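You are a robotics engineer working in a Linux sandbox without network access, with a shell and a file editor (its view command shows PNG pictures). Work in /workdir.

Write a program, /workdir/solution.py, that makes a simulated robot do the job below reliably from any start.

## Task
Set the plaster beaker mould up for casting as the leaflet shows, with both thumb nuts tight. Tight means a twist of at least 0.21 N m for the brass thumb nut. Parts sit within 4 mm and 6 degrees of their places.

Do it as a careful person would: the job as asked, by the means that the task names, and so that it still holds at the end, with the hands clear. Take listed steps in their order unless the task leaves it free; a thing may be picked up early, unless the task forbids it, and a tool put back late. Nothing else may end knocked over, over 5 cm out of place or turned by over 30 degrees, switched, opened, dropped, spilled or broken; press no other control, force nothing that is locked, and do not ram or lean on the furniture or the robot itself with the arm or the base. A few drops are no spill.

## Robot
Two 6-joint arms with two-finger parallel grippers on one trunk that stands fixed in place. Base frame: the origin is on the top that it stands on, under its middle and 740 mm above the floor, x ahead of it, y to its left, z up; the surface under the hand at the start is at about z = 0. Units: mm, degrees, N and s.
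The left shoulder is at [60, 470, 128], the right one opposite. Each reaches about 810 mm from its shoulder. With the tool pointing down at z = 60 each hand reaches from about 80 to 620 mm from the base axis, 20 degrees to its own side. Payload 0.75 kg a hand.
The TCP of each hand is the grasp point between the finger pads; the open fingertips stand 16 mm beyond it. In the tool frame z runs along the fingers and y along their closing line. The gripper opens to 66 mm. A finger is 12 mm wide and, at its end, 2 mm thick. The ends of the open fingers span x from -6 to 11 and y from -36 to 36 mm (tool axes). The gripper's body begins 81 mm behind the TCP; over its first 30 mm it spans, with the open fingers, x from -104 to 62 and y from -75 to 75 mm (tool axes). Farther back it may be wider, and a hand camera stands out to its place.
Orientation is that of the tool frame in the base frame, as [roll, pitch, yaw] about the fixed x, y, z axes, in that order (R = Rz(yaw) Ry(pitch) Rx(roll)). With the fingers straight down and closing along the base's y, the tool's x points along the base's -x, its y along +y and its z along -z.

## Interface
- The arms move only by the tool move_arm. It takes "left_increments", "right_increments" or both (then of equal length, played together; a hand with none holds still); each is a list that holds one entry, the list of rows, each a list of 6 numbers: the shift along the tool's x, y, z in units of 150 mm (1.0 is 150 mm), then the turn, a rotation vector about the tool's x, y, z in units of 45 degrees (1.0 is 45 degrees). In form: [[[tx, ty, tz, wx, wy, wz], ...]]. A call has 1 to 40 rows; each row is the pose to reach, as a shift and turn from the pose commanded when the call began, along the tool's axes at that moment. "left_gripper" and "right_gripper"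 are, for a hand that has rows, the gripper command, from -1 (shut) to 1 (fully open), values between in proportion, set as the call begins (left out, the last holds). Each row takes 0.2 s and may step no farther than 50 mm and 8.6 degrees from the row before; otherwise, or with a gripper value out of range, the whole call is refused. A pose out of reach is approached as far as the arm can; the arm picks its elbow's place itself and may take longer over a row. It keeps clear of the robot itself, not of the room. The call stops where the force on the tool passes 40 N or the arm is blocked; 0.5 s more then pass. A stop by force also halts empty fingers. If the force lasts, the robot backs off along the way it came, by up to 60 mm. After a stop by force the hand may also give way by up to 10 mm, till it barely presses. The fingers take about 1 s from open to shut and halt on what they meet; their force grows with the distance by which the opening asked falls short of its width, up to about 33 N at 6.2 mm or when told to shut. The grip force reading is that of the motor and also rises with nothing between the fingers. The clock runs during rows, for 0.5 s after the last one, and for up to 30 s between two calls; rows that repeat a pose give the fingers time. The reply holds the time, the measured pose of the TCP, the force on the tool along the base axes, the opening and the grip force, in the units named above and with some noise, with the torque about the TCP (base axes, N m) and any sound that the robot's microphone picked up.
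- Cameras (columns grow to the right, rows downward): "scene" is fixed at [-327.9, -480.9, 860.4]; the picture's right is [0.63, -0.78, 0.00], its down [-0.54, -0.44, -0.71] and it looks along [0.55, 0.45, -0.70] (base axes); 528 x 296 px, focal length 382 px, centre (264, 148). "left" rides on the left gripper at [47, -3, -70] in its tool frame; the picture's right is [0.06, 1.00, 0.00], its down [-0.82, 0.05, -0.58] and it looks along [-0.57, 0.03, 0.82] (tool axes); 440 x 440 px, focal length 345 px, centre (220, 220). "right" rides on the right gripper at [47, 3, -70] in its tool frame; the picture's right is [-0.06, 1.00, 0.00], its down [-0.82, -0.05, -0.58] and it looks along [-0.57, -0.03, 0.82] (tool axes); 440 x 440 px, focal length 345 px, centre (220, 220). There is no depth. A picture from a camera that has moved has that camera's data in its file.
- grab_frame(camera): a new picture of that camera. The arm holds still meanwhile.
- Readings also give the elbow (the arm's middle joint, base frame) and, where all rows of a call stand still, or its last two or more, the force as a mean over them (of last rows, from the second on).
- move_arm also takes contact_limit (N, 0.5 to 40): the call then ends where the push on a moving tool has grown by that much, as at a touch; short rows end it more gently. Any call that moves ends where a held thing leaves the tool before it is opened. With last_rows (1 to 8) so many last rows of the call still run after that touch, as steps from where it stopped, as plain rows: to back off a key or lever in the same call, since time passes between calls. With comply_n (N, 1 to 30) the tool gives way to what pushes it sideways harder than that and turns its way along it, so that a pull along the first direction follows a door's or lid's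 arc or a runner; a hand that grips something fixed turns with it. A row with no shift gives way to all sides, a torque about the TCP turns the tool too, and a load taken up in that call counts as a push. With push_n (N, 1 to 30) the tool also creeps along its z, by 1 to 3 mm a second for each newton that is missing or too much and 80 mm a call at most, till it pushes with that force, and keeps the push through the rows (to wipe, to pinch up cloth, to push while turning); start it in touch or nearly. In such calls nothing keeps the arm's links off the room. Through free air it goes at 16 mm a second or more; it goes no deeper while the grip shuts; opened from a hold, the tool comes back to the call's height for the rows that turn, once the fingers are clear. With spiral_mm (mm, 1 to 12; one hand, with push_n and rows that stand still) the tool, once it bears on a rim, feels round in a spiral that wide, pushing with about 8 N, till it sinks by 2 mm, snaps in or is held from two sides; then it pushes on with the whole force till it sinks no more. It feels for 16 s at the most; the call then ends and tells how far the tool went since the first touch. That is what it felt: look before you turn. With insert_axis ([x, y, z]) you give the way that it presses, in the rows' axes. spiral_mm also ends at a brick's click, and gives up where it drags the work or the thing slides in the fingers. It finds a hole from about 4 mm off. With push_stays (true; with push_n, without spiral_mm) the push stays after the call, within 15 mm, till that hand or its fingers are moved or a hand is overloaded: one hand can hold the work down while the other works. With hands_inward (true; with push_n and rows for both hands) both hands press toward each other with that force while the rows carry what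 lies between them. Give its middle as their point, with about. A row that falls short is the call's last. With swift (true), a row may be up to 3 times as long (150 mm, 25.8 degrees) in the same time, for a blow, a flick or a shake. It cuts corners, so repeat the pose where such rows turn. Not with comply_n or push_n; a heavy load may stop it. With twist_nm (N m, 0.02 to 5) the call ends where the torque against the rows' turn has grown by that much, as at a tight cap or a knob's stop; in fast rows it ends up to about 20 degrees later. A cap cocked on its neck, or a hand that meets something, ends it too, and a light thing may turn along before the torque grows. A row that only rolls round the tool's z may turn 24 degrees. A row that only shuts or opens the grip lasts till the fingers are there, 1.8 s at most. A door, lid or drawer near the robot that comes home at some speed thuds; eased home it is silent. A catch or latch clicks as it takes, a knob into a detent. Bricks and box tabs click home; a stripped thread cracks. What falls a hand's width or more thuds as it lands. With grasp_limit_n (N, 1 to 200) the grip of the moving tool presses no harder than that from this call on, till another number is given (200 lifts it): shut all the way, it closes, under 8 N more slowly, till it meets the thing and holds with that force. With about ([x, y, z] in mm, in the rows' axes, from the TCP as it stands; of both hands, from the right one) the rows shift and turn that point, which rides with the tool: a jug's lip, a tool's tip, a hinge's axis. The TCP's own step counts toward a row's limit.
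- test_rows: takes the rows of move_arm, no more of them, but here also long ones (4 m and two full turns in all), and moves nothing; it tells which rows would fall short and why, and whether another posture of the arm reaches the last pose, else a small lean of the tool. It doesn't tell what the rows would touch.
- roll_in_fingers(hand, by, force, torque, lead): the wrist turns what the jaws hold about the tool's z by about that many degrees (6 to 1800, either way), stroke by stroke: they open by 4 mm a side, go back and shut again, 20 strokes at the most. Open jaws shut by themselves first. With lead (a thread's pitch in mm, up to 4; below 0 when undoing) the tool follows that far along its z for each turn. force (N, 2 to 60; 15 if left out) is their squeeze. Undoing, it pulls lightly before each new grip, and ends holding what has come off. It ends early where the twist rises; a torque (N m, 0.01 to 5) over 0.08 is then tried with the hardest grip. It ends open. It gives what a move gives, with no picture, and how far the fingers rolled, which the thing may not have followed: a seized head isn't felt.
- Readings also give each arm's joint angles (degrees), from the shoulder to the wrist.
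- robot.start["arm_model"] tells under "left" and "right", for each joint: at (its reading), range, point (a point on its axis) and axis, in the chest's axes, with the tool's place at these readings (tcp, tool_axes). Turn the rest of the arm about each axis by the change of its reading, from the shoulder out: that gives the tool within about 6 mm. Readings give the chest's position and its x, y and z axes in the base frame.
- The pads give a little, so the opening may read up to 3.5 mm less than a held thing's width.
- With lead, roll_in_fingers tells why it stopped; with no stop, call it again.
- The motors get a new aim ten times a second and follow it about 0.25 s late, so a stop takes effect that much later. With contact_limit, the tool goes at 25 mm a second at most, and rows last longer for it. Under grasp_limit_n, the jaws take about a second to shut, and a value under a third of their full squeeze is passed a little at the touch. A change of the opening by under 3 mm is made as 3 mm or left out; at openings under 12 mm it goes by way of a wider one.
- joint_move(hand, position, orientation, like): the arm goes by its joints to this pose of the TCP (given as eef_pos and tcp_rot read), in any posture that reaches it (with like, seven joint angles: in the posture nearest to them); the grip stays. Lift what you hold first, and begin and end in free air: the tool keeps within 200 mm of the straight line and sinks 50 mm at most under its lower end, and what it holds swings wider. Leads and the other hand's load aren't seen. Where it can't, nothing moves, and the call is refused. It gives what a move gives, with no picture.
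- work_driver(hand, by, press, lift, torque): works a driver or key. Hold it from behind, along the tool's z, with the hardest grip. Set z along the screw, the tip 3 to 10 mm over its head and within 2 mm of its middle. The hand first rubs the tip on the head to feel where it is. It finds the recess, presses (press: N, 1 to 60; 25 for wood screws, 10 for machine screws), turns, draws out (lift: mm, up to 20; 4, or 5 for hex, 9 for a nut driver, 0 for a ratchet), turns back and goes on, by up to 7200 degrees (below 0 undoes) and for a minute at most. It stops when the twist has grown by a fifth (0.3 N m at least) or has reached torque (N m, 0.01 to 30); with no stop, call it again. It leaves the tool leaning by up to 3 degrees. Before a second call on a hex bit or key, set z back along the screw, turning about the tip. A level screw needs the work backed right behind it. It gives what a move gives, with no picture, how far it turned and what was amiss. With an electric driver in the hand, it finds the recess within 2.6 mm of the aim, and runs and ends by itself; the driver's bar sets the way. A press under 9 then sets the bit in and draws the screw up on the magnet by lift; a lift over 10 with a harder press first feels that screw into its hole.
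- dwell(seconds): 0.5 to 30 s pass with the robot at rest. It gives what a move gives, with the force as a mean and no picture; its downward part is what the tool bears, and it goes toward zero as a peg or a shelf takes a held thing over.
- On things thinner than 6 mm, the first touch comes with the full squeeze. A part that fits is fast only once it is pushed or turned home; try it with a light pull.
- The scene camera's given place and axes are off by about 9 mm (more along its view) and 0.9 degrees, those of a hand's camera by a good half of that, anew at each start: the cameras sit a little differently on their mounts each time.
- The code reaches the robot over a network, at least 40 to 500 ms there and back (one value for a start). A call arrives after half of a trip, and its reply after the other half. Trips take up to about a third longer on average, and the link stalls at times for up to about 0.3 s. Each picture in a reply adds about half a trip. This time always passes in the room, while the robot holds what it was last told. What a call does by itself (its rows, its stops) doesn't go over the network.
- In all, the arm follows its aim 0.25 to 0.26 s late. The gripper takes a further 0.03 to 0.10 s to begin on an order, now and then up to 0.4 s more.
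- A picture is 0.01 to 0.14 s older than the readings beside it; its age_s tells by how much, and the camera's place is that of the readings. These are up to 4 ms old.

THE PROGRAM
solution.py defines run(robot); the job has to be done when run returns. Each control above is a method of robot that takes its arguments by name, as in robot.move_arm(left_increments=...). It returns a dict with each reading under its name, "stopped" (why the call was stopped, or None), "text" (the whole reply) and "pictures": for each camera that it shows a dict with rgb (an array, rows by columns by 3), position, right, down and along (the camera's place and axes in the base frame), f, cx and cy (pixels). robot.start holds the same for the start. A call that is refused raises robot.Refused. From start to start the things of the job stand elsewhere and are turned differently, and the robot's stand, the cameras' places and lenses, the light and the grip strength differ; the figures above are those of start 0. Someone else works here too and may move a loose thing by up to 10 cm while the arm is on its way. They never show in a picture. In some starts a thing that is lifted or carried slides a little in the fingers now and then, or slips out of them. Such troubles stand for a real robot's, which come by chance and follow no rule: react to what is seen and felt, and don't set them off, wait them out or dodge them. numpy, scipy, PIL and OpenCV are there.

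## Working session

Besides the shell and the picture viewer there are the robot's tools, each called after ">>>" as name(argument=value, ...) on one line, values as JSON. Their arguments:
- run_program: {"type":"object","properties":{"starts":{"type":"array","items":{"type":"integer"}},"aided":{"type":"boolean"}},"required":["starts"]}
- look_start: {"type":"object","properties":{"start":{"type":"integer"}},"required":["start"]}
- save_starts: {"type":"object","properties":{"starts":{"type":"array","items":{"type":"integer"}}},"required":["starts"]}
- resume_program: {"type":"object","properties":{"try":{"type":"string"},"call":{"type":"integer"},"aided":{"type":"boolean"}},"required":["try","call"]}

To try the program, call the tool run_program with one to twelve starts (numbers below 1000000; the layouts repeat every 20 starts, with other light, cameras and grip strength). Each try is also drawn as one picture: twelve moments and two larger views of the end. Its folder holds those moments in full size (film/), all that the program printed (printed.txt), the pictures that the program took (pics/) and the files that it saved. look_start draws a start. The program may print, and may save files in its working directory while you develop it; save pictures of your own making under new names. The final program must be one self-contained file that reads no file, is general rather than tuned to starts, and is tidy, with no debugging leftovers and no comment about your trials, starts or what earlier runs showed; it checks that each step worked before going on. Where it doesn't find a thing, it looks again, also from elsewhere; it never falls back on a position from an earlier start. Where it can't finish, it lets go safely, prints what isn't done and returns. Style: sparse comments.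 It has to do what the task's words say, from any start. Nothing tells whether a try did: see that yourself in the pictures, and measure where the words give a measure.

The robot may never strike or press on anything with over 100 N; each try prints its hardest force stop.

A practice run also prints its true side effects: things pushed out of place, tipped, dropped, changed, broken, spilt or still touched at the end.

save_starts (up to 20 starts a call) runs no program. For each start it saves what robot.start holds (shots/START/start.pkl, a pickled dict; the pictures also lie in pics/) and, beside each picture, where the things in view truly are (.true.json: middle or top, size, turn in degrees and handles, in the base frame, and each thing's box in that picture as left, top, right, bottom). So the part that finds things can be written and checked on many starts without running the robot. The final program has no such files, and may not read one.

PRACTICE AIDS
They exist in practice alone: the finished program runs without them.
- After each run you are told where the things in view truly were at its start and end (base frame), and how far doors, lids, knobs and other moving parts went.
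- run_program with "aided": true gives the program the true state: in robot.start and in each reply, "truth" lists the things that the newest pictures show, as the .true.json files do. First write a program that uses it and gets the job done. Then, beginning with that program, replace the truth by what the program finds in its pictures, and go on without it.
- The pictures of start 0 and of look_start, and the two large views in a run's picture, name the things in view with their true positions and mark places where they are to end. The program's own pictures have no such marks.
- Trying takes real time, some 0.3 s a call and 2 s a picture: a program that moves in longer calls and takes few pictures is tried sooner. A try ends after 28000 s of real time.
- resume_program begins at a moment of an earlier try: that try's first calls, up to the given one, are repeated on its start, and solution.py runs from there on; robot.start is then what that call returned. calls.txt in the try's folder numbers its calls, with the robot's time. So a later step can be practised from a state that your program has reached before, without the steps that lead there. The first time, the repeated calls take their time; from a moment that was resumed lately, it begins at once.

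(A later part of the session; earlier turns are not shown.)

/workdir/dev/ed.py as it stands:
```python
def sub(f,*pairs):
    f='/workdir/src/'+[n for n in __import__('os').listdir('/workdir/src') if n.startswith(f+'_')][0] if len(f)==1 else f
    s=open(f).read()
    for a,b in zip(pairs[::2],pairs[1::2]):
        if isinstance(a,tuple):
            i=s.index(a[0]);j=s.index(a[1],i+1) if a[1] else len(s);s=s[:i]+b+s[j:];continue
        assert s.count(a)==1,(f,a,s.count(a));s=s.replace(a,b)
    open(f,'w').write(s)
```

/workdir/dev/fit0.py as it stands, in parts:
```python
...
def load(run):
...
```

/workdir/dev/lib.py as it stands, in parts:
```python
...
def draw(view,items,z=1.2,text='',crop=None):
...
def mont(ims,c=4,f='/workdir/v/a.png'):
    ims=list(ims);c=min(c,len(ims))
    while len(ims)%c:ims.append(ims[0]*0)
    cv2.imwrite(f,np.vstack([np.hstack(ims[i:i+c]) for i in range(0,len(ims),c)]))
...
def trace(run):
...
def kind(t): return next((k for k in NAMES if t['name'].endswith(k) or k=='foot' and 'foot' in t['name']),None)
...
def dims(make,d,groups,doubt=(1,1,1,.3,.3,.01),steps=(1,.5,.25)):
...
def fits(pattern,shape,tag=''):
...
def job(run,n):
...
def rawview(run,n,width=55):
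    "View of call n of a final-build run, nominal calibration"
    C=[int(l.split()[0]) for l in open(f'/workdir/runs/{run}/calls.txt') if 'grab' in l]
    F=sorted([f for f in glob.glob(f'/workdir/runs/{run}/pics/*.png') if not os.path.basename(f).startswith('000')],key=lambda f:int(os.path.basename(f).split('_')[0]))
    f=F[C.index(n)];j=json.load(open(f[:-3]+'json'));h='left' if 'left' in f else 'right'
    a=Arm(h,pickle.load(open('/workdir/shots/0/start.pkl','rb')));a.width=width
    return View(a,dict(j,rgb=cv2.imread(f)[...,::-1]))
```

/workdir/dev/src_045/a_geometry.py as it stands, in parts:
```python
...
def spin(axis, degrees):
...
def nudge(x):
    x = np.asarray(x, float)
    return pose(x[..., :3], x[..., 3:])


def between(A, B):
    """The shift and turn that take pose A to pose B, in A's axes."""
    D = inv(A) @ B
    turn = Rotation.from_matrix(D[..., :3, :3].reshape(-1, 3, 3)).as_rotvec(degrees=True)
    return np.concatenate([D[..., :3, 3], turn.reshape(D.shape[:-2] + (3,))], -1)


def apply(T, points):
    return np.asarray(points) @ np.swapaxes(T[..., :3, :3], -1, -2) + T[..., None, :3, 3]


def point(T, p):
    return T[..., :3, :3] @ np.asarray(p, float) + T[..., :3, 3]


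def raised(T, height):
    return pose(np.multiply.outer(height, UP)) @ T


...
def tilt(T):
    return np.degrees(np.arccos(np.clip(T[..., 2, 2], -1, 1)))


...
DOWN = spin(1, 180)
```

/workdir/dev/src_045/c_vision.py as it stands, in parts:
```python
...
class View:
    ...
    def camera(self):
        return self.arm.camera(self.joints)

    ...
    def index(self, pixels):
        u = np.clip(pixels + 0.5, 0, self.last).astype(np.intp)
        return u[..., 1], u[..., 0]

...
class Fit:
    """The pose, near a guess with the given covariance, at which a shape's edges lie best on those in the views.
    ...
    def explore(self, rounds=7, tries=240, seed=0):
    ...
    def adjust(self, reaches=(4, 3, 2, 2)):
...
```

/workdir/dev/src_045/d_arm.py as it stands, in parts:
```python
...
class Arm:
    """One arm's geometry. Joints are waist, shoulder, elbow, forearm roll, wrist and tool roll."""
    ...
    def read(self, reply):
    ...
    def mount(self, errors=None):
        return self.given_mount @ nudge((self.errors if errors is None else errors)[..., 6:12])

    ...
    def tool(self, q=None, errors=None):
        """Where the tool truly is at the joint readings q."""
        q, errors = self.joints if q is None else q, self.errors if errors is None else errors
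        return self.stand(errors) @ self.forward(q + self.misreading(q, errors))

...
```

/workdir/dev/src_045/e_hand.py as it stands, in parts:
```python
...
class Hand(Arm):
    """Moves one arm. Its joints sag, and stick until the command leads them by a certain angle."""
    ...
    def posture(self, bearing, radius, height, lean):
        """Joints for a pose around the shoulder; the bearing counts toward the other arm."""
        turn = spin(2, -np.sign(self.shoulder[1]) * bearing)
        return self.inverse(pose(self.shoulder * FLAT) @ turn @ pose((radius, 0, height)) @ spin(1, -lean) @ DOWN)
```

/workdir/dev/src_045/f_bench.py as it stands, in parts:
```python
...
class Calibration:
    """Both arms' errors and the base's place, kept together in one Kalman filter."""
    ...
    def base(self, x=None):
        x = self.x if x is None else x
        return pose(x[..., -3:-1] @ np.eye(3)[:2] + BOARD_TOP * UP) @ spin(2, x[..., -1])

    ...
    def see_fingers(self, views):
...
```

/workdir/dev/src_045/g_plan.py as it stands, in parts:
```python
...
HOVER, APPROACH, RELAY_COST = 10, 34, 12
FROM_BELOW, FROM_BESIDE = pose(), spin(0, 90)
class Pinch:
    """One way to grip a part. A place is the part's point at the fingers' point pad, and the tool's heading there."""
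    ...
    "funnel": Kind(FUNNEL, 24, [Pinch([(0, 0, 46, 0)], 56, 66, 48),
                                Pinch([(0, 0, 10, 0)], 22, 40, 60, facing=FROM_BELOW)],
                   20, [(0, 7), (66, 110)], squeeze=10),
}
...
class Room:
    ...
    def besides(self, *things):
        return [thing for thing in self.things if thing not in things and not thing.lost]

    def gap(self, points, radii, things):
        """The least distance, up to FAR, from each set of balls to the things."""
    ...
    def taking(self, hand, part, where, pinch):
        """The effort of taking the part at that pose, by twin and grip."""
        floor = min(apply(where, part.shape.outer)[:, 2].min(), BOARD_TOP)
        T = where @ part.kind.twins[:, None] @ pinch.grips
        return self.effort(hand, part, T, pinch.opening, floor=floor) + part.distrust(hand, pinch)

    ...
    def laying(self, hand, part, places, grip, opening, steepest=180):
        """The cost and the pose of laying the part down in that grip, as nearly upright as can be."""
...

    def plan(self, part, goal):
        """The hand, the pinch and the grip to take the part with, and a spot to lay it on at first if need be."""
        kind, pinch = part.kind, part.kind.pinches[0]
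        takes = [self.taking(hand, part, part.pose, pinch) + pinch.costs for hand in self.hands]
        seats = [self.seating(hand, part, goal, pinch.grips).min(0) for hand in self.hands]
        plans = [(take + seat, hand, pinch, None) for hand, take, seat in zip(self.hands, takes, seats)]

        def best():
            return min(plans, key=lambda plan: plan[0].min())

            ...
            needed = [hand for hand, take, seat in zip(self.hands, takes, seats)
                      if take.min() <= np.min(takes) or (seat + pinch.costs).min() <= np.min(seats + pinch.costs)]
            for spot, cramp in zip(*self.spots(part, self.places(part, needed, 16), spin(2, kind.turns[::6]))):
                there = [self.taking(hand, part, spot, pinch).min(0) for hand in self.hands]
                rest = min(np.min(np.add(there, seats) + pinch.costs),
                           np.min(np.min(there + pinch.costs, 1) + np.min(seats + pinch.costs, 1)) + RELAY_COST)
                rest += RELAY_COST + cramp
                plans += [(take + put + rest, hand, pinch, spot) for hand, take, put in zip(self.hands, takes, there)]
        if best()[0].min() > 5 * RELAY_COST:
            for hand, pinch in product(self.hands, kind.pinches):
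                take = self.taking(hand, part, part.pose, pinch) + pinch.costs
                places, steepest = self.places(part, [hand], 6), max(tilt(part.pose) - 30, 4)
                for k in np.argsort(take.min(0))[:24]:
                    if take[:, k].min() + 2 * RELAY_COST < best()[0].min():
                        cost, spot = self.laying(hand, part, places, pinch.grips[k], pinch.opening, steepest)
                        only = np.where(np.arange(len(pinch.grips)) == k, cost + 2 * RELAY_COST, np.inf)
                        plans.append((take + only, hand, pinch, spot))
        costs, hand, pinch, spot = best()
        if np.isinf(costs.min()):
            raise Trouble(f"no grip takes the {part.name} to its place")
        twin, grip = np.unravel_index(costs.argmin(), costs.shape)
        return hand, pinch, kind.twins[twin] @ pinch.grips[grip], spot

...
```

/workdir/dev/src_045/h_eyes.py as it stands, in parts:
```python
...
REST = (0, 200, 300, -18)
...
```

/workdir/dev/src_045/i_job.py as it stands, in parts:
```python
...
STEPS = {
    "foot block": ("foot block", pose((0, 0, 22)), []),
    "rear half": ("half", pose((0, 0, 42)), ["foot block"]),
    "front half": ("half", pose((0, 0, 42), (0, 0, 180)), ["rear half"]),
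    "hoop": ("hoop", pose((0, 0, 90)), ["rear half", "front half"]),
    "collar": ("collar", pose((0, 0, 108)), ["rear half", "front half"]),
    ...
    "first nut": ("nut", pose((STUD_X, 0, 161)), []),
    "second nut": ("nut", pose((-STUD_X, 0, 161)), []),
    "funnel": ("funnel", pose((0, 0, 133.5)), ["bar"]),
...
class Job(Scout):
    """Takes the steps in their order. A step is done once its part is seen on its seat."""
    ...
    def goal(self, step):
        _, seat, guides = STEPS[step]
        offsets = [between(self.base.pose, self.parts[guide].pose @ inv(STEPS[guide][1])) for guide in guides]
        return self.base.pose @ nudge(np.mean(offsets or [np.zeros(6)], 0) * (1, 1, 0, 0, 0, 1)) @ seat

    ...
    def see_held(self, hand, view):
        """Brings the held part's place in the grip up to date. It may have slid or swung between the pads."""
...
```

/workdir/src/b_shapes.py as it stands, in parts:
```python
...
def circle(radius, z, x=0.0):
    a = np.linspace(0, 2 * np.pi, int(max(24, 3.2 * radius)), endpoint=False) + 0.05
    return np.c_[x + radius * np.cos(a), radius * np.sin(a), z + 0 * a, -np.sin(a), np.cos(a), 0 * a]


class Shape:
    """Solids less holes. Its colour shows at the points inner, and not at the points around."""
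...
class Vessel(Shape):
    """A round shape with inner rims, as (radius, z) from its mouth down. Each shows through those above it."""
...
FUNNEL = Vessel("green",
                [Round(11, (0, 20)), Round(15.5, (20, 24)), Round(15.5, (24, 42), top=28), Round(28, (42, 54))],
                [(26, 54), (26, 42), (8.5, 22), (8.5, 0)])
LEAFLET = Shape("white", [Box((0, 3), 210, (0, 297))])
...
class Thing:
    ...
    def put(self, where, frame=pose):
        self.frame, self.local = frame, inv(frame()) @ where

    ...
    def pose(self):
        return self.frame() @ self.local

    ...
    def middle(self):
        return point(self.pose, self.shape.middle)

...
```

View /workdir/v/a.png

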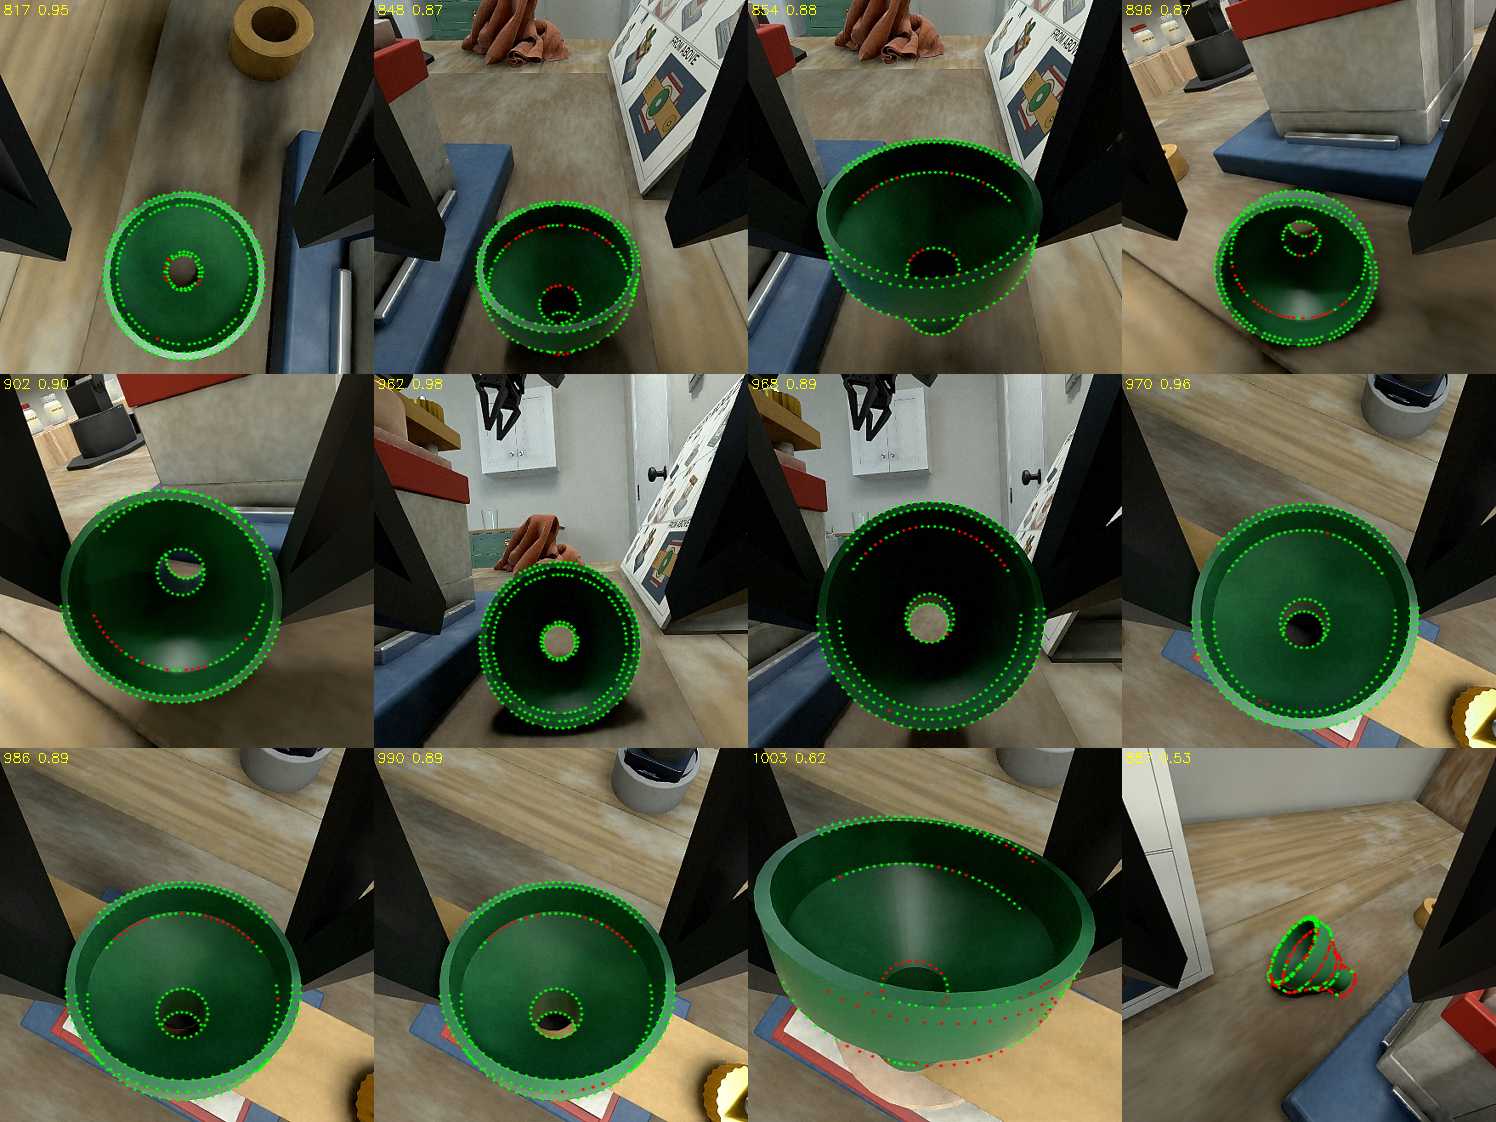

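```bash
cd /workdir; cat > /tmp/f2.py <<'E'
exec(open('/workdir/dev/lib.py').read())
G=[(rawview('045_start200',n,w),T) for n,w,T in pickle.load(open('/tmp/fun.pkl','rb'))[:10]]
mk=lambda a,b,c,d,e,f:Vessel('green',FUNNEL.solids,[(a,54),(b,c),(d,e),(f,0)])
dims(mk,[26,26,42,8.5,22,8.5],G,doubt=(1,1,1,2,2,.01),steps=(1,.5,.25))
for v,T in G:print(between(DOWN,inv(v.arm.tool(v.joints))@T@pose((0,0,46)))[:3].round(1),(inv(v.arm.tool(v.joints))@T)[:3,2].round(3))
E
python3 /tmp/f2.py; cat > /tmp/f3.py <<'E'
exec(open('/workdir/dev/lib.py').read())
for f,V in fits('041_*','FUNNEL'):
    piv=pose((0,0,50));ways=between(pose(),piv@nudge(np.diag([0,0,0,4,4,0]))@inv(piv))
    old=Shape('green',FUNNEL.solids,lines=[circle(26,54)])
    o=Fit(old,V,f['pose'],[1,1,1,1,1,.01],f['screens']).adjust()
    g=max([Fit(FUNNEL,V,f['pose'],np.diag([1,1,1,1,1,.01])**2+ways.T@ways,f['screens']).explore(seed=s).adjust() for s in range(3)],key=lambda f:f.quality)
    print(f['run'][-3:],f['n'],f['tag'][:9],'%.2f -> %.2f'%(o.quality,g.quality),g.x[:5].round(1))
E
python3 /tmp/f3.py
```

```text
[26.   26.   43.    8.5  20.75  8.5 ] 0.838 0.932
[-10.9   1.6 -38.5] [ 0.32 -0.   -0.95]
[-10.7   1.7 -36.2] [-0.3   0.   -0.95]
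[-8.4  1.7 -1.2] [-0.29  0.01 -0.96]
[ -9.8   3.5 -35.6] [ 0.76 -0.   -0.65]
[-9.5  3.2 -1.1] [ 0.74  0.04 -0.67]
[ -9.4   0.9 -37.9] [ 0.32  0.01 -0.95]
[-12.9   1.7  -3.6] [ 0.3  -0.02 -0.95]
[-13.    1.7  -3.8] [ 0.24 -0.01 -0.97]
[-13.3   1.6  -1.1] [-0.01 -0.03 -1.  ]
[-13.3   1.6  -1. ] [-0.01 -0.03 -1.  ]
121 927 take 0.97 -> 0.86 [ 0.2  0.1  0.3  0.1 -0.2]
121 929 take 0.97 -> 0.96 [ 0.1  0.3  0.3  0.3 -0.2]
121 929 take 0.98 -> 0.90 [ 1.3  0.8  0.3  0.9 -1.5]
121 935 see_held 0.96 -> 0.90 [ 0.1 -0.1  0.1 -0.2 -0.1]
121 935 held 0.96 -> 0.90 [ 0.1 -0.1  0.1 -0.2 -0.1]
121 937 see_held 0.96 -> 0.88 [-0.  -0.1  0.  -0.1  0.1]
121 937 held 0.96 -> 0.88 [-0.  -0.1  0.  -0.1  0.1]
121 953 see_held 0.96 -> 0.86 [-0.   0.2  0.1  0.3  0. ]
121 953 held 0.96 -> 0.86 [-0.   0.2  0.1  0.3  0. ]
121 958 inspect 0.79 -> 0.79 [-0.1 -0.1  0.  -0.  -0.1]
121 958 saw 0.00 -> 0.00 [0. 0. 0. 0. 0.]
122 820 take 0.95 -> 0.74 [ 0.3 -0.1 -0.1 -0.1 -0.3]
122 822 take 0.76 -> 0.68 [-0. -0.  0. -0.  0.]
122 822 take 0.82 -> 0.73 [ 0.   0.   0.   0.  -0.1]
122 828 see_held 0.63 -> 0.59 [ 0.1 -0.3 -0.1 -0.3  0.1]
122 828 see_held 0.63 -> 0.59 [-0.1 -0.2 -0.  -0.2  0.1]
122 828 see_held 0.63 -> 0.59 [ 0.1 -0.1 -0.  -0.  -0. ]
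122 828 see_held 0.63 -> 0.59 [ 0.1 -0.  -0.  -0.  -0. ]
122 828 held 0.63 -> 0.59 [ 0.1 -0.3 -0.1 -0.3  0.1]
122 830 see_held 0.63 -> 0.57 [ 0.  -0.1  0.  -0.   0. ]
122 830 see_held 0.63 -> 0.58 [-0. -0.  0. -0.  0.]
122 830 see_held 0.63 -> 0.57 [ 0. -0.  0.  0. -0.]
122 830 see_held 0.63 -> 0.57 [ 0. -0.  0.  0. -0.]
122 830 held 0.63 -> 0.57 [ 0.  -0.1  0.  -0.   0. ]
122 849 see_held 0.62 -> 0.57 [-1.3  1.1  0.5  0.3  0.6]
122 849 see_held 0.63 -> 0.55 [-0.5  0.3  0.1  0.1  0.2]
122 849 see_held 0.62 -> 0.55 [-0.1  0.1  0.   0.   0.1]
122 849 see_held 0.65 -> 0.61 [-0.5 -0.3  0.1 -0.4  0.5]
122 849 held 0.62 -> 0.57 [-1.3  1.1  0.5  0.3  0.6]
122 854 inspect 0.54 -> 0.70 [ 1.7  3.1 -0.7  2.9 -1.6]
122 854 saw 0.00 -> 0.00 [0. 0. 0. 0. 0.]
123 915 take 0.94 -> 0.94 [ 0.2  0.4  0.2  0.5 -0.2]
123 917 take 0.98 -> 0.88 [ 0.1  0.1  0.1  0.1 -0.1]
123 917 take 0.97 -> 0.91 [ 0.2 -0.3  0.1 -0.3 -0.2]
123 923 see_held 0.96 -> 0.88 [ 0.1 -0.1  0.1 -0.1 -0.1]
123 923 held 0.96 -> 0.88 [ 0.1 -0.1  0.1 -0.1 -0.1]
123 925 see_held 0.96 -> 0.90 [ 0.  -0.1  0.1 -0.1 -0. ]
123 925 held 0.96 -> 0.90 [ 0.  -0.1  0.1 -0.1 -0. ]
123 940 see_held 0.96 -> 0.88 [ 0.3 -0.1  0.1 -0.1 -0.3]
123 940 held 0.96 -> 0.88 [ 0.3 -0.1  0.1 -0.1 -0.3]
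123 945 inspect 0.00 -> 0.00 [0. 0. 0. 0. 0.]
123 945 saw 0.00 -> 0.00 [0. 0. 0. 0. 0.]
124 946 take 0.94 -> 0.80 [-0.1 -0.2  0.2 -0.2  0. ]
124 948 take 0.89 -> 0.76 [ 0.  0.  0.  0. -0.]
124 948 take 0.92 -> 0.80 [ 0. -0.  0. -0. -0.]
124 954 see_held 0.73 -> 0.62 [ 0.2 -0.  -0.  -0.1 -0.1]
124 954 see_held 0.73 -> 0.62 [ 0.1 -0.1 -0.  -0.1 -0.1]
124 954 see_held 0.73 -> 0.61 [ 0.1 -0.   0.  -0.  -0. ]
124 954 see_held 0.73 -> 0.61 [ 0. -0.  0. -0. -0.]
124 954 held 0.73 -> 0.62 [ 0.2 -0.  -0.  -0.1 -0.1]
124 956 see_held 0.82 -> 0.70 [ 0.1  0.  -0.   0.  -0.1]
124 956 see_held 0.82 -> 0.70 [ 0.  0.  0.  0. -0.]
124 956 see_held 0.82 -> 0.70 [ 0.  0.  0.  0. -0.]
124 956 held 0.82 -> 0.70 [ 0.1  0.  -0.   0.  -0.1]
124 972 see_held 0.83 -> 0.72 [-0.6 -0.2  0.3 -0.1  0.4]
124 972 see_held 0.83 -> 0.72 [-0.2 -0.1  0.1 -0.1  0.1]
124 972 see_held 0.84 -> 0.72 [-0.1 -0.   0.1 -0.   0.1]
124 972 held 0.83 -> 0.72 [-0.6 -0.2  0.3 -0.1  0.4]
124 977 inspect 0.00 -> 0.00 [0. 0. 0. 0. 0.]
124 977 saw 0.00 -> 0.00 [0. 0. 0. 0. 0.]
125 811 take 0.96 -> 0.94 [-0.   0.2  0.2  0.3  0.1]
125 813 take 0.98 -> 0.87 [ 0.2 -0.2  0.1 -0.2 -0.2]
125 813 take 0.98 -> 0.90 [ 0.4  0.4  0.2  0.5 -0.5]
125 819 see_held 0.95 -> 0.84 [ 0.1 -0.   0.1 -0.  -0.1]
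125 819 held 0.95 -> 0.84 [ 0.1 -0.   0.1 -0.  -0.1]
125 832 take 0.97 -> 0.91 [ 0.3 -0.1  0.1 -0.1 -0.4]
125 834 take 0.97 -> 0.88 [ 0.1 -0.2  0.1 -0.2 -0.1]
125 834 take 0.98 -> 0.90 [ 0.3 -0.3  0.1 -0.3 -0.4]
125 840 see_held 0.95 -> 0.84 [ 0.  -0.2  0.1 -0.2 -0.1]
125 840 held 0.95 -> 0.84 [ 0.  -0.2  0.1 -0.2 -0.1]
125 842 see_held 0.95 -> 0.86 [-0.  -0.2  0.1 -0.1  0. ]
125 842 held 0.95 -> 0.86 [-0.  -0.2  0.1 -0.1  0. ]
125 856 see_held 0.96 -> 0.86 [-0.2 -0.   0.1  0.   0.2]
125 856 held 0.96 -> 0.86 [-0.2 -0.   0.1  0.   0.2]
125 861 inspect 0.00 -> 0.00 [0. 0. 0. 0. 0.]
125 861 saw 0.00 -> 0.00 [0. 0. 0. 0. 0.]
128 870 take 0.95 -> 0.92 [ 1.5  0.7  0.1  1.1 -2.3]
128 872 take 0.92 -> 0.79 [ 0.  0.  0.  0. -0.]
128 872 take 0.93 -> 0.84 [ 0.4  0.1 -0.1  0.1 -0.3]
128 878 see_held 0.86 -> 0.74 [ 0.8  0.5 -0.3  0.4 -0.5]
128 878 see_held 0.86 -> 0.74 [ 0.2  0.2 -0.1  0.1 -0.1]
128 878 held 0.86 -> 0.74 [ 0.2  0.2 -0.1  0.1 -0.1]
128 880 see_held 0.86 -> 0.76 [ 0.  0.  0.  0. -0.]
128 880 see_held 0.86 -> 0.76 [ 0. -0.  0. -0. -0.]
128 880 held 0.86 -> 0.76 [ 0.  0.  0.  0. -0.]
128 896 see_held 0.89 -> 0.79 [-0.4 -0.2  0.2 -0.1  0.2]
128 896 see_held 0.89 -> 0.79 [-0.1 -0.   0.1 -0.   0.1]
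128 896 held 0.89 -> 0.79 [-0.4 -0.2  0.2 -0.1  0.2]
128 901 inspect 0.91 -> 0.78 [0.  0.  0.1 0.  0. ]
128 901 saw 0.00 -> 0.00 [0. 0. 0. 0. 0.]
129 933 take 0.93 -> 0.92 [ 0.1  0.3  0.3  0.3 -0.1]
129 935 take 0.98 -> 0.95 [ 0.1  0.1  0.1  0.1 -0.1]
129 935 take 0.96 -> 0.94 [-0.1  0.1  0.2  0.1  0.1]
129 941 see_held 0.95 -> 0.87 [ 0.1  0.   0.1 -0.  -0.1]
129 941 held 0.95 -> 0.87 [ 0.1  0.   0.1 -0.  -0.1]
129 957 take 0.96 -> 0.87 [-0.6 -0.1  0.  -0.1  0.7]
129 959 take 0.95 -> 0.88 [-0.2  0.1  0.1  0.1  0.2]
129 959 take 0.89 -> 0.83 [ 0.4 -0.1  0.  -0.2 -0.5]
129 965 see_held 0.93 -> 0.86 [ 0.  -0.3 -0.1 -0.3 -0.1]
129 965 see_held 0.93 -> 0.86 [ 0.1 -0.3 -0.1 -0.3 -0.1]
129 965 held 0.93 -> 0.86 [ 0.  -0.3 -0.1 -0.3 -0.1]
129 967 see_held 0.93 -> 0.88 [ 0.1 -0.3 -0.1 -0.4 -0.1]
129 967 see_held 0.93 -> 0.89 [ 0.1 -0.3 -0.1 -0.3 -0.1]
129 967 held 0.93 -> 0.88 [ 0.1 -0.3 -0.1 -0.4 -0.1]
129 983 see_held 0.95 -> 0.88 [ 0.1  0.1  0.1  0.1 -0.1]
129 983 held 0.95 -> 0.88 [ 0.1  0.1  0.1  0.1 -0.1]
129 988 inspect 0.74 -> 0.76 [ 0.1  0.6 -0.   0.5 -0.2]
129 988 saw 0.00 -> 0.00 [0. 0. 0. 0. 0.]
131 859 take 0.97 -> 0.92 [-0.6  0.4  0.2  0.5  0.7]
131 861 take 0.97 -> 0.93 [-0.4  0.1  0.1  0.1  0.5]
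131 861 take 0.99 -> 0.94 [-1.   1.6  0.2  1.9  1.2]
131 867 see_held 0.96 -> 0.96 [-0.1 -0.3  0.2 -0.4  0.1]
131 867 held 0.96 -> 0.96 [-0.1 -0.3  0.2 -0.4  0.1]
131 869 see_held 0.96 -> 0.96 [ 0.2  0.   0.1  0.  -0.2]
131 869 held 0.96 -> 0.96 [ 0.2  0.   0.1  0.  -0.2]
131 885 see_held 0.60 -> 0.47 [-0.8 -3.6  1.3 -3.4  2.2]
131 885 see_held 0.80 -> 0.70 [ 0.1  1.   0.5  1.2 -0.2]
131 885 see_held 0.96 -> 0.96 [ 0.2  0.8  0.3  1.  -0.2]
131 885 held 0.96 -> 0.96 [ 0.2  0.8  0.3  1.  -0.2]
131 890 inspect 0.98 -> 0.94 [ 0.3  0.7  0.1  0.8 -0.3]
131 890 saw 0.00 -> 0.00 [0. 0. 0. 0. 0.]
147 1007 take 0.95 -> 0.81 [ 0.   0.1  0.1  0.1 -0. ]
147 1009 take 0.85 -> 0.77 [-0.1 -0.1  0.1  0.   0.1]
147 1009 take 0.89 -> 0.83 [ 0.   0.2 -0.   0.2  0. ]
147 1015 see_held 0.76 -> 0.76 [-0.1  0.7 -0.2  0.3  0.2]
147 1015 see_held 0.77 -> 0.76 [-0.2  0.6 -0.2  0.2  0.2]
147 1015 see_held 0.78 -> 0.77 [ 0. -0.  0.  0. -0.]
147 1015 held 0.77 -> 0.76 [-0.2  0.6 -0.2  0.2  0.2]
147 1017 see_held 0.75 -> 0.73 [-0.   0.2 -0.1  0.1  0. ]
147 1017 see_held 0.75 -> 0.72 [-0.   0.1 -0.   0.1  0. ]
147 1017 see_held 0.75 -> 0.72 [ 0.  -0.2  0.  -0.1 -0. ]
147 1017 held 0.75 -> 0.73 [-0.   0.2 -0.1  0.1  0. ]
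147 1033 see_held 0.79 -> 0.77 [-0.  -0.2  0.1 -0.1  0. ]
147 1033 see_held 0.80 -> 0.77 [ 0.  -0.1  0.  -0.  -0. ]
147 1033 see_held 0.80 -> 0.78 [ 0.  -0.1  0.  -0.  -0. ]
147 1033 held 0.79 -> 0.77 [-0.  -0.2  0.1 -0.1  0. ]
147 1038 inspect 0.00 -> 0.00 [0. 0. 0. 0. 0.]
147 1038 saw 0.00 -> 0.00 [0. 0. 0. 0. 0.]
```

```bash
cd /workdir; cat > /tmp/f3.py <<'E'
exec(open('/workdir/dev/lib.py').read())
seen=set()
for f,V in fits('041_*','FUNNEL','held'):
    if f['run'] in seen:continue
    seen.add(f['run']);v=V[0]
    print(f['run'][-3:],v.arm.side,point(inv(v.arm.tool(v.joints))@f['pose'],(0,0,46)).round(1),v.arm.errors[6:9].round(1),v.arm.mount()[:3,3].round(1),v.width)
v=rawview('045_start200',968);print(v.arm.mount()[:3,3],v.focal)
for n,w,T in pickle.load(open('/tmp/fun.pkl','rb'))[:7]:
    v=rawview('045_start200',n,w);print(n,point(inv(v.arm.tool(v.joints))@T,(0,0,46)).round(1))
E
python3 /tmp/f3.py
```

```text
121 right [ 3.7 -0.2  7.9] [-0.2  7.9 -0.6] [ 42.5   2.9 -74.1] 55.4
122 left [-0.   0.2 10.6] [-1.4 -3.4  0.5] [ 50.5  -4.8 -68.8] 55.5
123 right [ 0.8  0.  10.9] [-4.1  2.4 -0.6] [ 47.2  -1.  -71.1] 55.5
124 right [ 3.4 -0.2 10.5] [ 1.5  8.2 -2.8] [ 43.8   4.5 -76.3] 52.9
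125 right [ 2.9 -0.   8.4] [ 3.4  2.  -4.3] [ 49.1   6.8 -73.8] 54.7
128 right [ 4.2 -0.1 11.1] [2.6 6.7 0.8] [ 42.5   5.3 -72.5] 55.6
129 right [ 3.2  0.1 11.7] [ 4.5  2.4 -0.4] [ 46.6   7.5 -71.2] 52.8
131 right [ 2.4  0.1 10. ] [-0.9 -0.2 -4.8] [ 51.7   2.6 -73. ] 54.4
147 right [ 3.6 -0.1 11. ] [-0.1  0.7 -5.3] [ 51.2   3.3 -73.7] 55.4
[ 48.81   2.84 -69.59] 345.4
817 [10.9  1.6 38.5]
848 [10.7  1.7 36.2]
854 [8.4 1.7 1.2]
896 [ 9.8  3.5 35.6]
902 [9.5 3.2 1.1]
962 [ 9.4  0.9 37.9]
968 [12.9  1.7  3.6]
```

```bash
cd /workdir; sed -n '/^class Calibration/,/def see_base/p' src/f_bench.py; cat > /tmp/f3.py <<'E'
exec(open('/workdir/dev/lib.py').read())
st=pickle.load(open('/workdir/shots/0/start.pkl','rb'));A={h:Arm(h,st) for h in('left','right')};C=Calibration(list(A.values()))
def V(n,w):
    v=rawview('045_start200',n,w);v.arm=A[v.arm.side];return v
N=[int(l.split()[0]) for l in open('/workdir/runs/045_start200/calls.txt') if 'grab' in l][:10]
vs=[V(n,66) for n in N]
for a in A.values():C.see_fingers([v for v in vs if v.arm is a]);print(a.mount()[:3,3])
for n,w,T in pickle.load(open('/tmp/fun.pkl','rb'))[:10]:
    v=rawview('045_start200',n,w);print(n,point(A[v.arm.side].mount()@inv(v.camera)@T,(0,0,46)).round(1))
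E
python3 /tmp/f3.py
```

```text
class Calibration:
    """Both arms' errors and the base's place, kept together in one Kalman filter."""

    VIEW_DOUBT = np.diag([0.4, 0.4, 0.5, 0.12, 0.12, 0.1]) ** 2

    def __init__(self, arms):
        size = len(Arm.ERROR_SPREAD)
        self.slots = {arm.side: slice(size * k, size * k + size) for k, arm in enumerate(arms)}
        self.x = np.zeros(2 * size + 3)
        self.doubt = np.diag(np.square(2 * Arm.ERROR_SPREAD + [20, 20, 6]))
        for arm in arms:
            arm.errors = self.x[self.slots[arm.side]]

    def base(self, x=None):
        x = self.x if x is None else x
        return pose(x[..., -3:-1] @ np.eye(3)[:2] + BOARD_TOP * UP) @ spin(2, x[..., -1])

    def loosen(self, shift, turn):
        self.doubt[-3:, -3:] += np.diag([shift, shift, turn]) ** 2

    @staticmethod
    def slope(model, x):
        T = model(x + 0.01 * np.eye(len(x) + 1, len(x), -1))
        return between(T[0], T[1:]).T / 0.01

    def update(self, model, seen, certainty, noise):
        noise = noise + inv(certainty / 3 + 1e-4 * np.eye(6))
        x = self.x
        for _ in range(4):
            J = self.slope(model, x)
            gain = self.doubt @ J.T @ inv(J @ self.doubt @ J.T + noise)
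            x = self.x + gain @ (between(model(x), seen) + J @ (x - self.x))
        self.x[:] = x
        self.doubt = self.doubt - gain @ J @ self.doubt
        self.doubt = (self.doubt + self.doubt.T) / 2

    def see_fingers(self, views):
        arm, view = views[0].arm, copy(views[0])
        view.rgb, view.free = np.minimum(np.max([v.rgb for v in views], 0), 110), view.frame
        fits = [Fit(Fingers(view.width), [view], arm.tool(view.joints), [6, 6, 6, 0.5, 0.5, 0.5])
                .explore(9, 400, seed).adjust() for seed in range(4)]
        fit = max(fits, key=lambda f: f.support)
        if fit.support < 0.6:
            raise Trouble(f"the {arm.side} camera doesn't show its fingers")
        self.update(lambda x: inv(arm.mount(x[..., self.slots[arm.side]])), inv(view.camera) @ fit.pose,
                    fit.certainty, np.diag([0.1, 0.1, 0.1, 0.3, 0.3, 0.3]) ** 2)
        arm.balance = GROUND / np.median(np.vstack([v.rgb[v.free] for v in views]), 0)

    def see_base(self, view, screens=()):
[ 40.86  -6.46 -61.24]
[ 39.85   1.27 -62.87]
817 [ 1.8 -0.1 45.2]
848 [ 1.7 -0.  42.9]
854 [-0.6  0.   7.9]
896 [ 2.3  0.4 45.2]
902 [ 2.   0.  10.8]
962 [ 0.4 -0.8 44.6]
968 [ 3.9  0.  10.4]
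970 [ 4.   0.  10.6]
986 [ 4.3 -0.   7.8]
990 [ 4.3 -0.   7.7]
```

```bash
cd /workdir; python3 - <<'E'
exec(open('/workdir/dev/ed.py').read())
sub('b','[(26, 54), (26, 42), (8.5, 22), (8.5, 0)]','[(26, 54), (8.5, 21), (8.5, 0)]')
E
cat > /tmp/f4.py <<'E'
exec(open('/workdir/dev/lib.py').read())
class R:start=pickle.load(open('/workdir/shots/0/start.pkl','rb'))
H=[Hand(R,s) for s in('left','right')];J=Job(H);A={h.side:h for h in H}
def V(n,w):
    v=rawview('045_start200',n,w);v.cam0=v.camera;v.arm=A[v.arm.side];return v
N=[int(l.split()[0]) for l in open('/workdir/runs/045_start200/calls.txt') if 'grab' in l][:10]
vs=[V(n,66) for n in N]
for a in H:J.calibration.see_fingers([v for v in vs if v.arm is a])
P={n:T for n,w,T in pickle.load(open('/tmp/fun.pkl','rb'))};h=H[1];p=J.parts['funnel'];h.held=p;ims=[]
def _log(*a,**k):print(a[0],end=' ')
for sh in (Shape('green',FUNNEL.solids,lines=[circle(26,54)]),FUNNEL):
    p.shape=sh
    v=V(968,55);h.joints=v.joints;p.put(v.camera@inv(v.cam0)@P[968],h.tool)
    for n in (970,986,990,1003):
        v=V(n,55);h.joints=v.joints
        try:J.see_held(h,v)
        except Trouble as e:print(e)
        print(n,'tip err',(p.pose-v.camera@inv(v.cam0)@P[n])[:3,3].round(1),p.local[:3,2])
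        ims.append(draw(v,[(sh,inv(v.camera)@p.pose)],.7,str(n)))
mont(ims)
old=Shape('green',FUNNEL.solids,lines=[circle(26,54)]);Q=[]
for f,V in fits('041_*','FUNNEL','held'):
    if f['tag'].startswith('held'):Q.append([Fit(s,V,f['pose'],[1,1,1,1,1,.01],f['screens']).adjust().quality for s in (old,FUNNEL)])
print(np.sort(Q,0)[[0,1,2,3,5,10,20]].T)
E
python3 /tmp/f4.py
```

```text
held 0.96 970 tip err [-2.5 -1.9 -0.7] [ 0.31 -0.02 -0.95]
held 0.65 986 tip err [-11.5  -6.5  -8. ] [ 0.3  -0.01 -0.95]
held 0.63 990 tip err [-11.8  -6.8  -7.6] [ 0.3  -0.01 -0.95]
held 0.49 1003 tip err [-20.3  -3.5 -24.5] [ 0.01  0.05 -1.  ]
held 0.97 970 tip err [-0.2 -0.3 -0.2] [ 0.25 -0.02 -0.97]
held 0.97 986 tip err [-0.1 -0.1 -0.2] [-0.01 -0.03 -1.  ]
held 0.95 990 tip err [-0.1 -0.  -0.2] [-0.01 -0.03 -1.  ]
held 0.44 1003 tip err [-10.5   2.9 -10.7] [ 0.03 -0.02 -1.  ]
[[0.62 0.63 0.63 0.73 0.77 0.86 0.96]
 [0.62 0.63 0.63 0.74 0.77 0.87 0.96]]
```

```bash
cd /workdir; cat > dev/cramped.py <<'E'
# feasibility of plans for parts lying near the base
exec(open('/workdir/dev/lib.py').read())
from multiprocessing import Pool
def _log(*a,**k):pass
CASES={'fl':('funnel',spin(1,68)),'fd':('funnel',spin(1,180)),'nu':('second nut',pose()),'nd':('second nut',spin(1,180)),'ns':('second nut',spin(1,90)),'cu':('collar',pose()),'cd':('collar',spin(1,180)),'cs':('collar',spin(1,90)),'hoop':('hoop',pose()),'bar':('bar',pose()),'half':('front half',pose()),'hb':('front half',spin(0,-90))}
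def one(a):
    run,case=a;J=job(run,10**4 if 0 else len(trace(run))-1);step,R=CASES[case];p=J.parts[step];rng=np.random.default_rng(int(run[-3:]));out=[]
    names=list(STEPS)
    for s in names[names.index(step)+1:]:J.parts[s].lost=True
    J.spare=2
    for h in J.hands:h.joints=h.posture(*REST)
    while len(out)<5:
        xy=rng.uniform((-200,-160),(200,160));T=spin(2,rng.uniform(0,360))@R;o=apply(T,p.shape.outer);on=(abs(xy)<(102,62)).all()
        T=J.base.pose@pose((*(xy-o.mean(0)[:2]),22*on-o[:,2].min()))@T
        g=J.gap(apply(raised(T,2),np.vstack([p.shape.outer,p.shape.inner]))[None],0,J.besides(p))[0]
        if not 0<g<20:continue
        p.put(T);t=time.time()
        try:h,pi,gr,sp=J.plan(p,J.goal(step));r='%d%s'%(p.kind.pinches.index(pi),'' if sp is None else '>%d'%round(tilt(sp)))
        except Trouble:r='NO'
        out.append((r+'^'*int(on),time.time()-t))
    return out
runs=[f'041_start{s}' for s in (121,122,123,124,125,128,129,131)]
with Pool(os.cpu_count()) as P:
    for c in sys.argv[1:] or CASES:
        o=sum(P.map(one,[(r,c) for r in runs]),[]);print(c,dict(Counter(r for r,_ in o)),'max %.0fs'%max(t for _,t in o))
E
nproc; time python3 dev/cramped.py
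```

```text
2
fl {'0': 33, 'NO': 5, 'NO^': 1, '0^': 1} max 1s
fd {'1>72': 1, '1>96': 32, '1>102': 2, '1>96^': 3, '1>84': 1, '1>90': 1} max 3s
nu {'0': 26, '0^': 8, 'NO': 3, '0>0': 3} max 9s
nd {'1>102': 24, '1>96^': 3, '1>96': 5, 'NO': 3, '1>90': 1, '1>81^': 2, '1>90^': 1, '1>102^': 1} max 3s
ns {'2>12': 3, '0': 18, '2>36': 2, '2>24': 1, 'NO^': 2, '0^': 2, 'NO': 3, '2>30^': 1, '3>54^': 2, '2>18': 2, '2>42': 1, '2>30': 1, '0>0': 1, '2>48': 1} max 8s
cu {'0': 38, '0^': 2} max 1s
cd {'1>84': 2, '1>96': 33, '1>102': 1, '1>96^': 3, '1>90': 1} max 2s
cs {'2>54': 10, '0': 27, '2>54^': 2, '0^': 1} max 2s
hoop {'0': 38, '0>0': 2} max 9s
bar {'0': 34, '0>0': 3, 'NO^': 1, 'NO': 2} max 3s
half {'0': 36, '0>0': 2, '0>0^': 1, 'NO': 1} max 2s
hb {'1>12': 18, '1>6': 15, 'NO': 6, '1>0': 1} max 0s
real	4m32.040s
user	8m3.720s
sys	0m6.906s
```

```bash
cd /workdir; python3 - <<'E'
exec(open('/workdir/dev/ed.py').read())
sub('g','''                                Pinch([(0, 0, 10, 0)], 22, 40, 60, facing=FROM_BELOW)],
''','''                                Pinch([(0, 0, 10, 0)], 22, 40, 60, facing=FROM_BELOW),
                                Pinch([(0, 0, 47, 0)], 56, 66, facing=spin(1, 90)),
                                Pinch([(0, 0, 8, 0)], 22, 40, 18, (2.7, 0, 12), spin(1, 66))],
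''',
('''        if best()[0].min() > 5 * RELAY_COST:''','''        costs, hand, pinch, spot = best()'''),
'''        if best()[0].min() > 5 * RELAY_COST:
            plans += self.shifts(part, max(tilt(part.pose) - 30, 4), best()[0].min())
        if np.isinf(best()[0].min()):
            plans += self.shifts(part, 180, np.inf)
''',
'''    def plan(self, part, goal):''','''    def shifts(self, part, steepest, limit):
        """Plans that cost less than the limit for moving the part to a roomy place, in any pinch."""
        for hand, pinch in product(self.hands, part.kind.pinches):
            take = self.taking(hand, part, part.pose, pinch) + pinch.costs + 2 * RELAY_COST
            places = self.places(part, [hand], 6)
            for k in np.argsort(take.min(0))[:24]:
                if take[:, k].min() < limit:
                    cost, spot = self.laying(hand, part, places, pinch.grips[k], pinch.opening, steepest)
                    limit = min(limit, take[:, k].min() + cost)
                    yield take + np.where(np.arange(len(pinch.grips)) == k, cost, np.inf), hand, pinch, spot

    def plan(self, part, goal):''')
sub('dev/cramped.py','''        try:h,pi,gr,sp=J.plan(p,J.goal(step));r='%d%s'%(p.kind.pinches.index(pi),'' if sp is None else '>%d'%round(tilt(sp)))
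        except Trouble:r='NO'
''','''        for J.spare in (2,0):
            try:h,pi,gr,sp=J.plan(p,J.goal(step));r='%d%s'%(p.kind.pinches.index(pi),'' if sp is None else '>%d'%(30*round(tilt(sp)/30)))+'s'*(J.spare==0);break
            except Trouble:r='NO%s(%d,%d|%d,%d)'%(run[-3:],*xy,*p.middle[:2])
''')
E
time python3 dev/cramped.py fl fd nu nd ns bar half hb
```

```text
fl {'0': 33, '3>60': 1, '2>0': 3, '2>60': 1, '2>60^': 1, '0^': 1} max 2s
fd {'3>60': 37, '3>60^': 3} max 4s
nu {'0': 26, '0^': 8, '0s': 1, 'NO123(-127,1|464,-17)': 1, '0>0': 3, 'NO129(99,91|462,-21)': 1} max 9s
nd {'1>90': 30, '1>90^': 7, '1>90s': 1, 'NO123(-127,1|464,-17)': 1, 'NO129(99,91|462,-21)': 1} max 3s
ns {'2>0': 3, '0': 18, '2>30': 7, '1>90^': 2, '0^': 2, '1>90': 3, '2>30^': 1, '3>60^': 2, '0>0': 1, '2>60': 1} max 8s
bar {'0': 34, '0>0': 3, 'NO124(99,49|466,94)^': 1, '0s': 1, 'NO125(56,95|367,278)': 1} max 3s
half {'0': 36, '0>0': 2, '0>0^': 1, '0s': 1} max 2s
hb {'1>0': 34, '1>90': 6} max 1s
real	3m27.195s
user	6m23.350s
sys	0m5.179s
```

```bash
cd /workdir; python3 - <<'E'
exec(open('/workdir/dev/ed.py').read())
sub('g','''facing=spin(1, 90)),
                                Pinch([(0, 0, 8, 0)], 22, 40, 18, (2.7, 0, 12), spin(1, 66))],
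''','''facing=spin(1, 90))],
''')
E
python3 dev/cramped.py fl fd; python3 - <<'E'
import pickle,glob
for f in sorted(glob.glob('/workdir/runs/0[34][17]_*/trace.pkl')):
    L=pickle.load(open(f,'rb'))
    for i,(n,k,r) in enumerate(L):
        if isinstance(r,dict) and r.get('stopped') and 'left the' in r['stopped']:
            h='left' if 'left hand' in r['stopped'] else 'right'
            print(f[14:26],i,[(L[j][2][h+'_width'],L[j][2][h+'_grasp_force']) for j in range(i-2,i+3) if h+'_width' in L[j][2]])
E
```

```text
fl {'0': 33, '2>60': 2, '2>0': 3, '2>60^': 1, '0^': 1} max 1s
fd {'1>60': 1, '1>90': 36, '2>60^': 3} max 3s
031_start45/ 876 [(55.1, 9.2), (54.8, 8.0), (50.3, 9.3), (50.3, 8.9), (50.3, 9.2)]
031_start46/ 128 [(13.7, 33.2), (13.7, 32.9), (0.0, 25.7), (66.1, 0.1), (66.1, 0.1)]
031_start46/ 434 [(26.9, 33.2), (0.0, 26.1), (0.0, 26.3), (0.0, 25.5)]
031_start53/ 118 [(13.5, 25.9), (0.0, 20.7), (66.0, 0.1), (66.0, 0.0)]
037_start70/ 115 [(13.5, 33.1), (0.0, 25.9), (0.0, 26.1), (65.5, 0.1)]
037_start70/ 417 [(28.8, 33.5), (0.0, 21.9), (0.0, 22.1), (66.0, 0.1)]
037_start77/ 296 [(43.2, 32.2), (0.0, 23.4), (0.0, 23.6), (0.0, 23.2)]
041_start121 86 [(13.4, 33.4), (0.0, 26.0), (65.6, 0.1), (65.6, 0.1)]
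041_start121 196 [(4.8, 32.9), (4.8, 33.1), (0.0, 25.1), (0.0, 24.0), (0.0, 24.4)]
041_start128 115 [(13.4, 22.1), (0.0, 17.4), (65.5, 0.1), (65.5, 0.1)]
041_start129 178 [(4.8, 0.1), (0.0, 20.4), (0.0, 20.6), (0.0, 20.5)]
041_start135 86 [(13.5, 33.1), (0.0, 25.6), (66.0, 0.1), (66.0, 0.2)]
041_start147 57 [(49.6, 28.2), (0.0, 14.6), (66.0, 0.0), (66.0, 0.1)]
041_start147 698 [(26.9, 29.1), (0.0, 14.6), (0.0, 14.4), (66.0, 0.0)]
```

```bash
cd /workdir; python3 - <<'E'
import pickle
L=pickle.load(open('/workdir/runs/031_start45/trace.pkl','rb'))
for i in range(866,915):
    n,k,r=L[i]
    if 'left_width' in r:print(i,n[0],(r['left_width'],r['right_width'],max(r['left_grasp_force'],r['right_grasp_force'])),'S' if r['stopped'] else '',end='; ') if i<882 or i%4==0 else 0
    else:print(i,[(t['centre'],t.get('tilt')) for t in r['truth'] if t['name']=='slip funnel'])
E
```

```text
866 m (65.9, 55.1, 9.7) ; 867 m (65.9, 55.1, 9.2) ; 868 m (65.9, 55.1, 9.3) ; 869 m (65.9, 55.1, 9.4) ; 870 m (65.9, 55.1, 9.1) ; 871 m (65.9, 55.1, 9.0) ; 872 m (65.9, 55.1, 9.2) ; 873 m (65.9, 55.1, 8.3) ; 874 m (65.9, 55.1, 9.2) ; 875 m (65.9, 54.8, 8.0) ; 876 m (65.9, 50.3, 9.3) S; 877 m (65.9, 50.3, 8.9) ; 878 m (65.9, 50.3, 9.2) ; 879 j (65.9, 50.3, 9.2) ; 880 m (65.9, 50.3, 8.6) ; 881 m (65.9, 50.3, 9.0) ; 884 m (65.9, 50.3, 9.4) ; 888 m (65.9, 50.3, 9.1) ; 892 m (65.9, 50.3, 9.2) ; 896 m (65.9, 65.9, 0.1) ; 899 [([347.0, -186.0, 39.0], 0)]
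900 m (65.9, 65.9, 0.0) ; 901 [([347.0, -186.0, 39.0], 0)]
904 [([347.0, -186.0, 39.0], 0)]
906 [([347.0, -186.0, 39.0], 0)]
908 [([347.0, -186.0, 39.0], 0)]
910 [([347.0, -186.0, 39.0], 0)]
912 [([347.0, -186.0, 39.0], 0)]
914 [([347.0, -186.0, 39.0], 0)]
```

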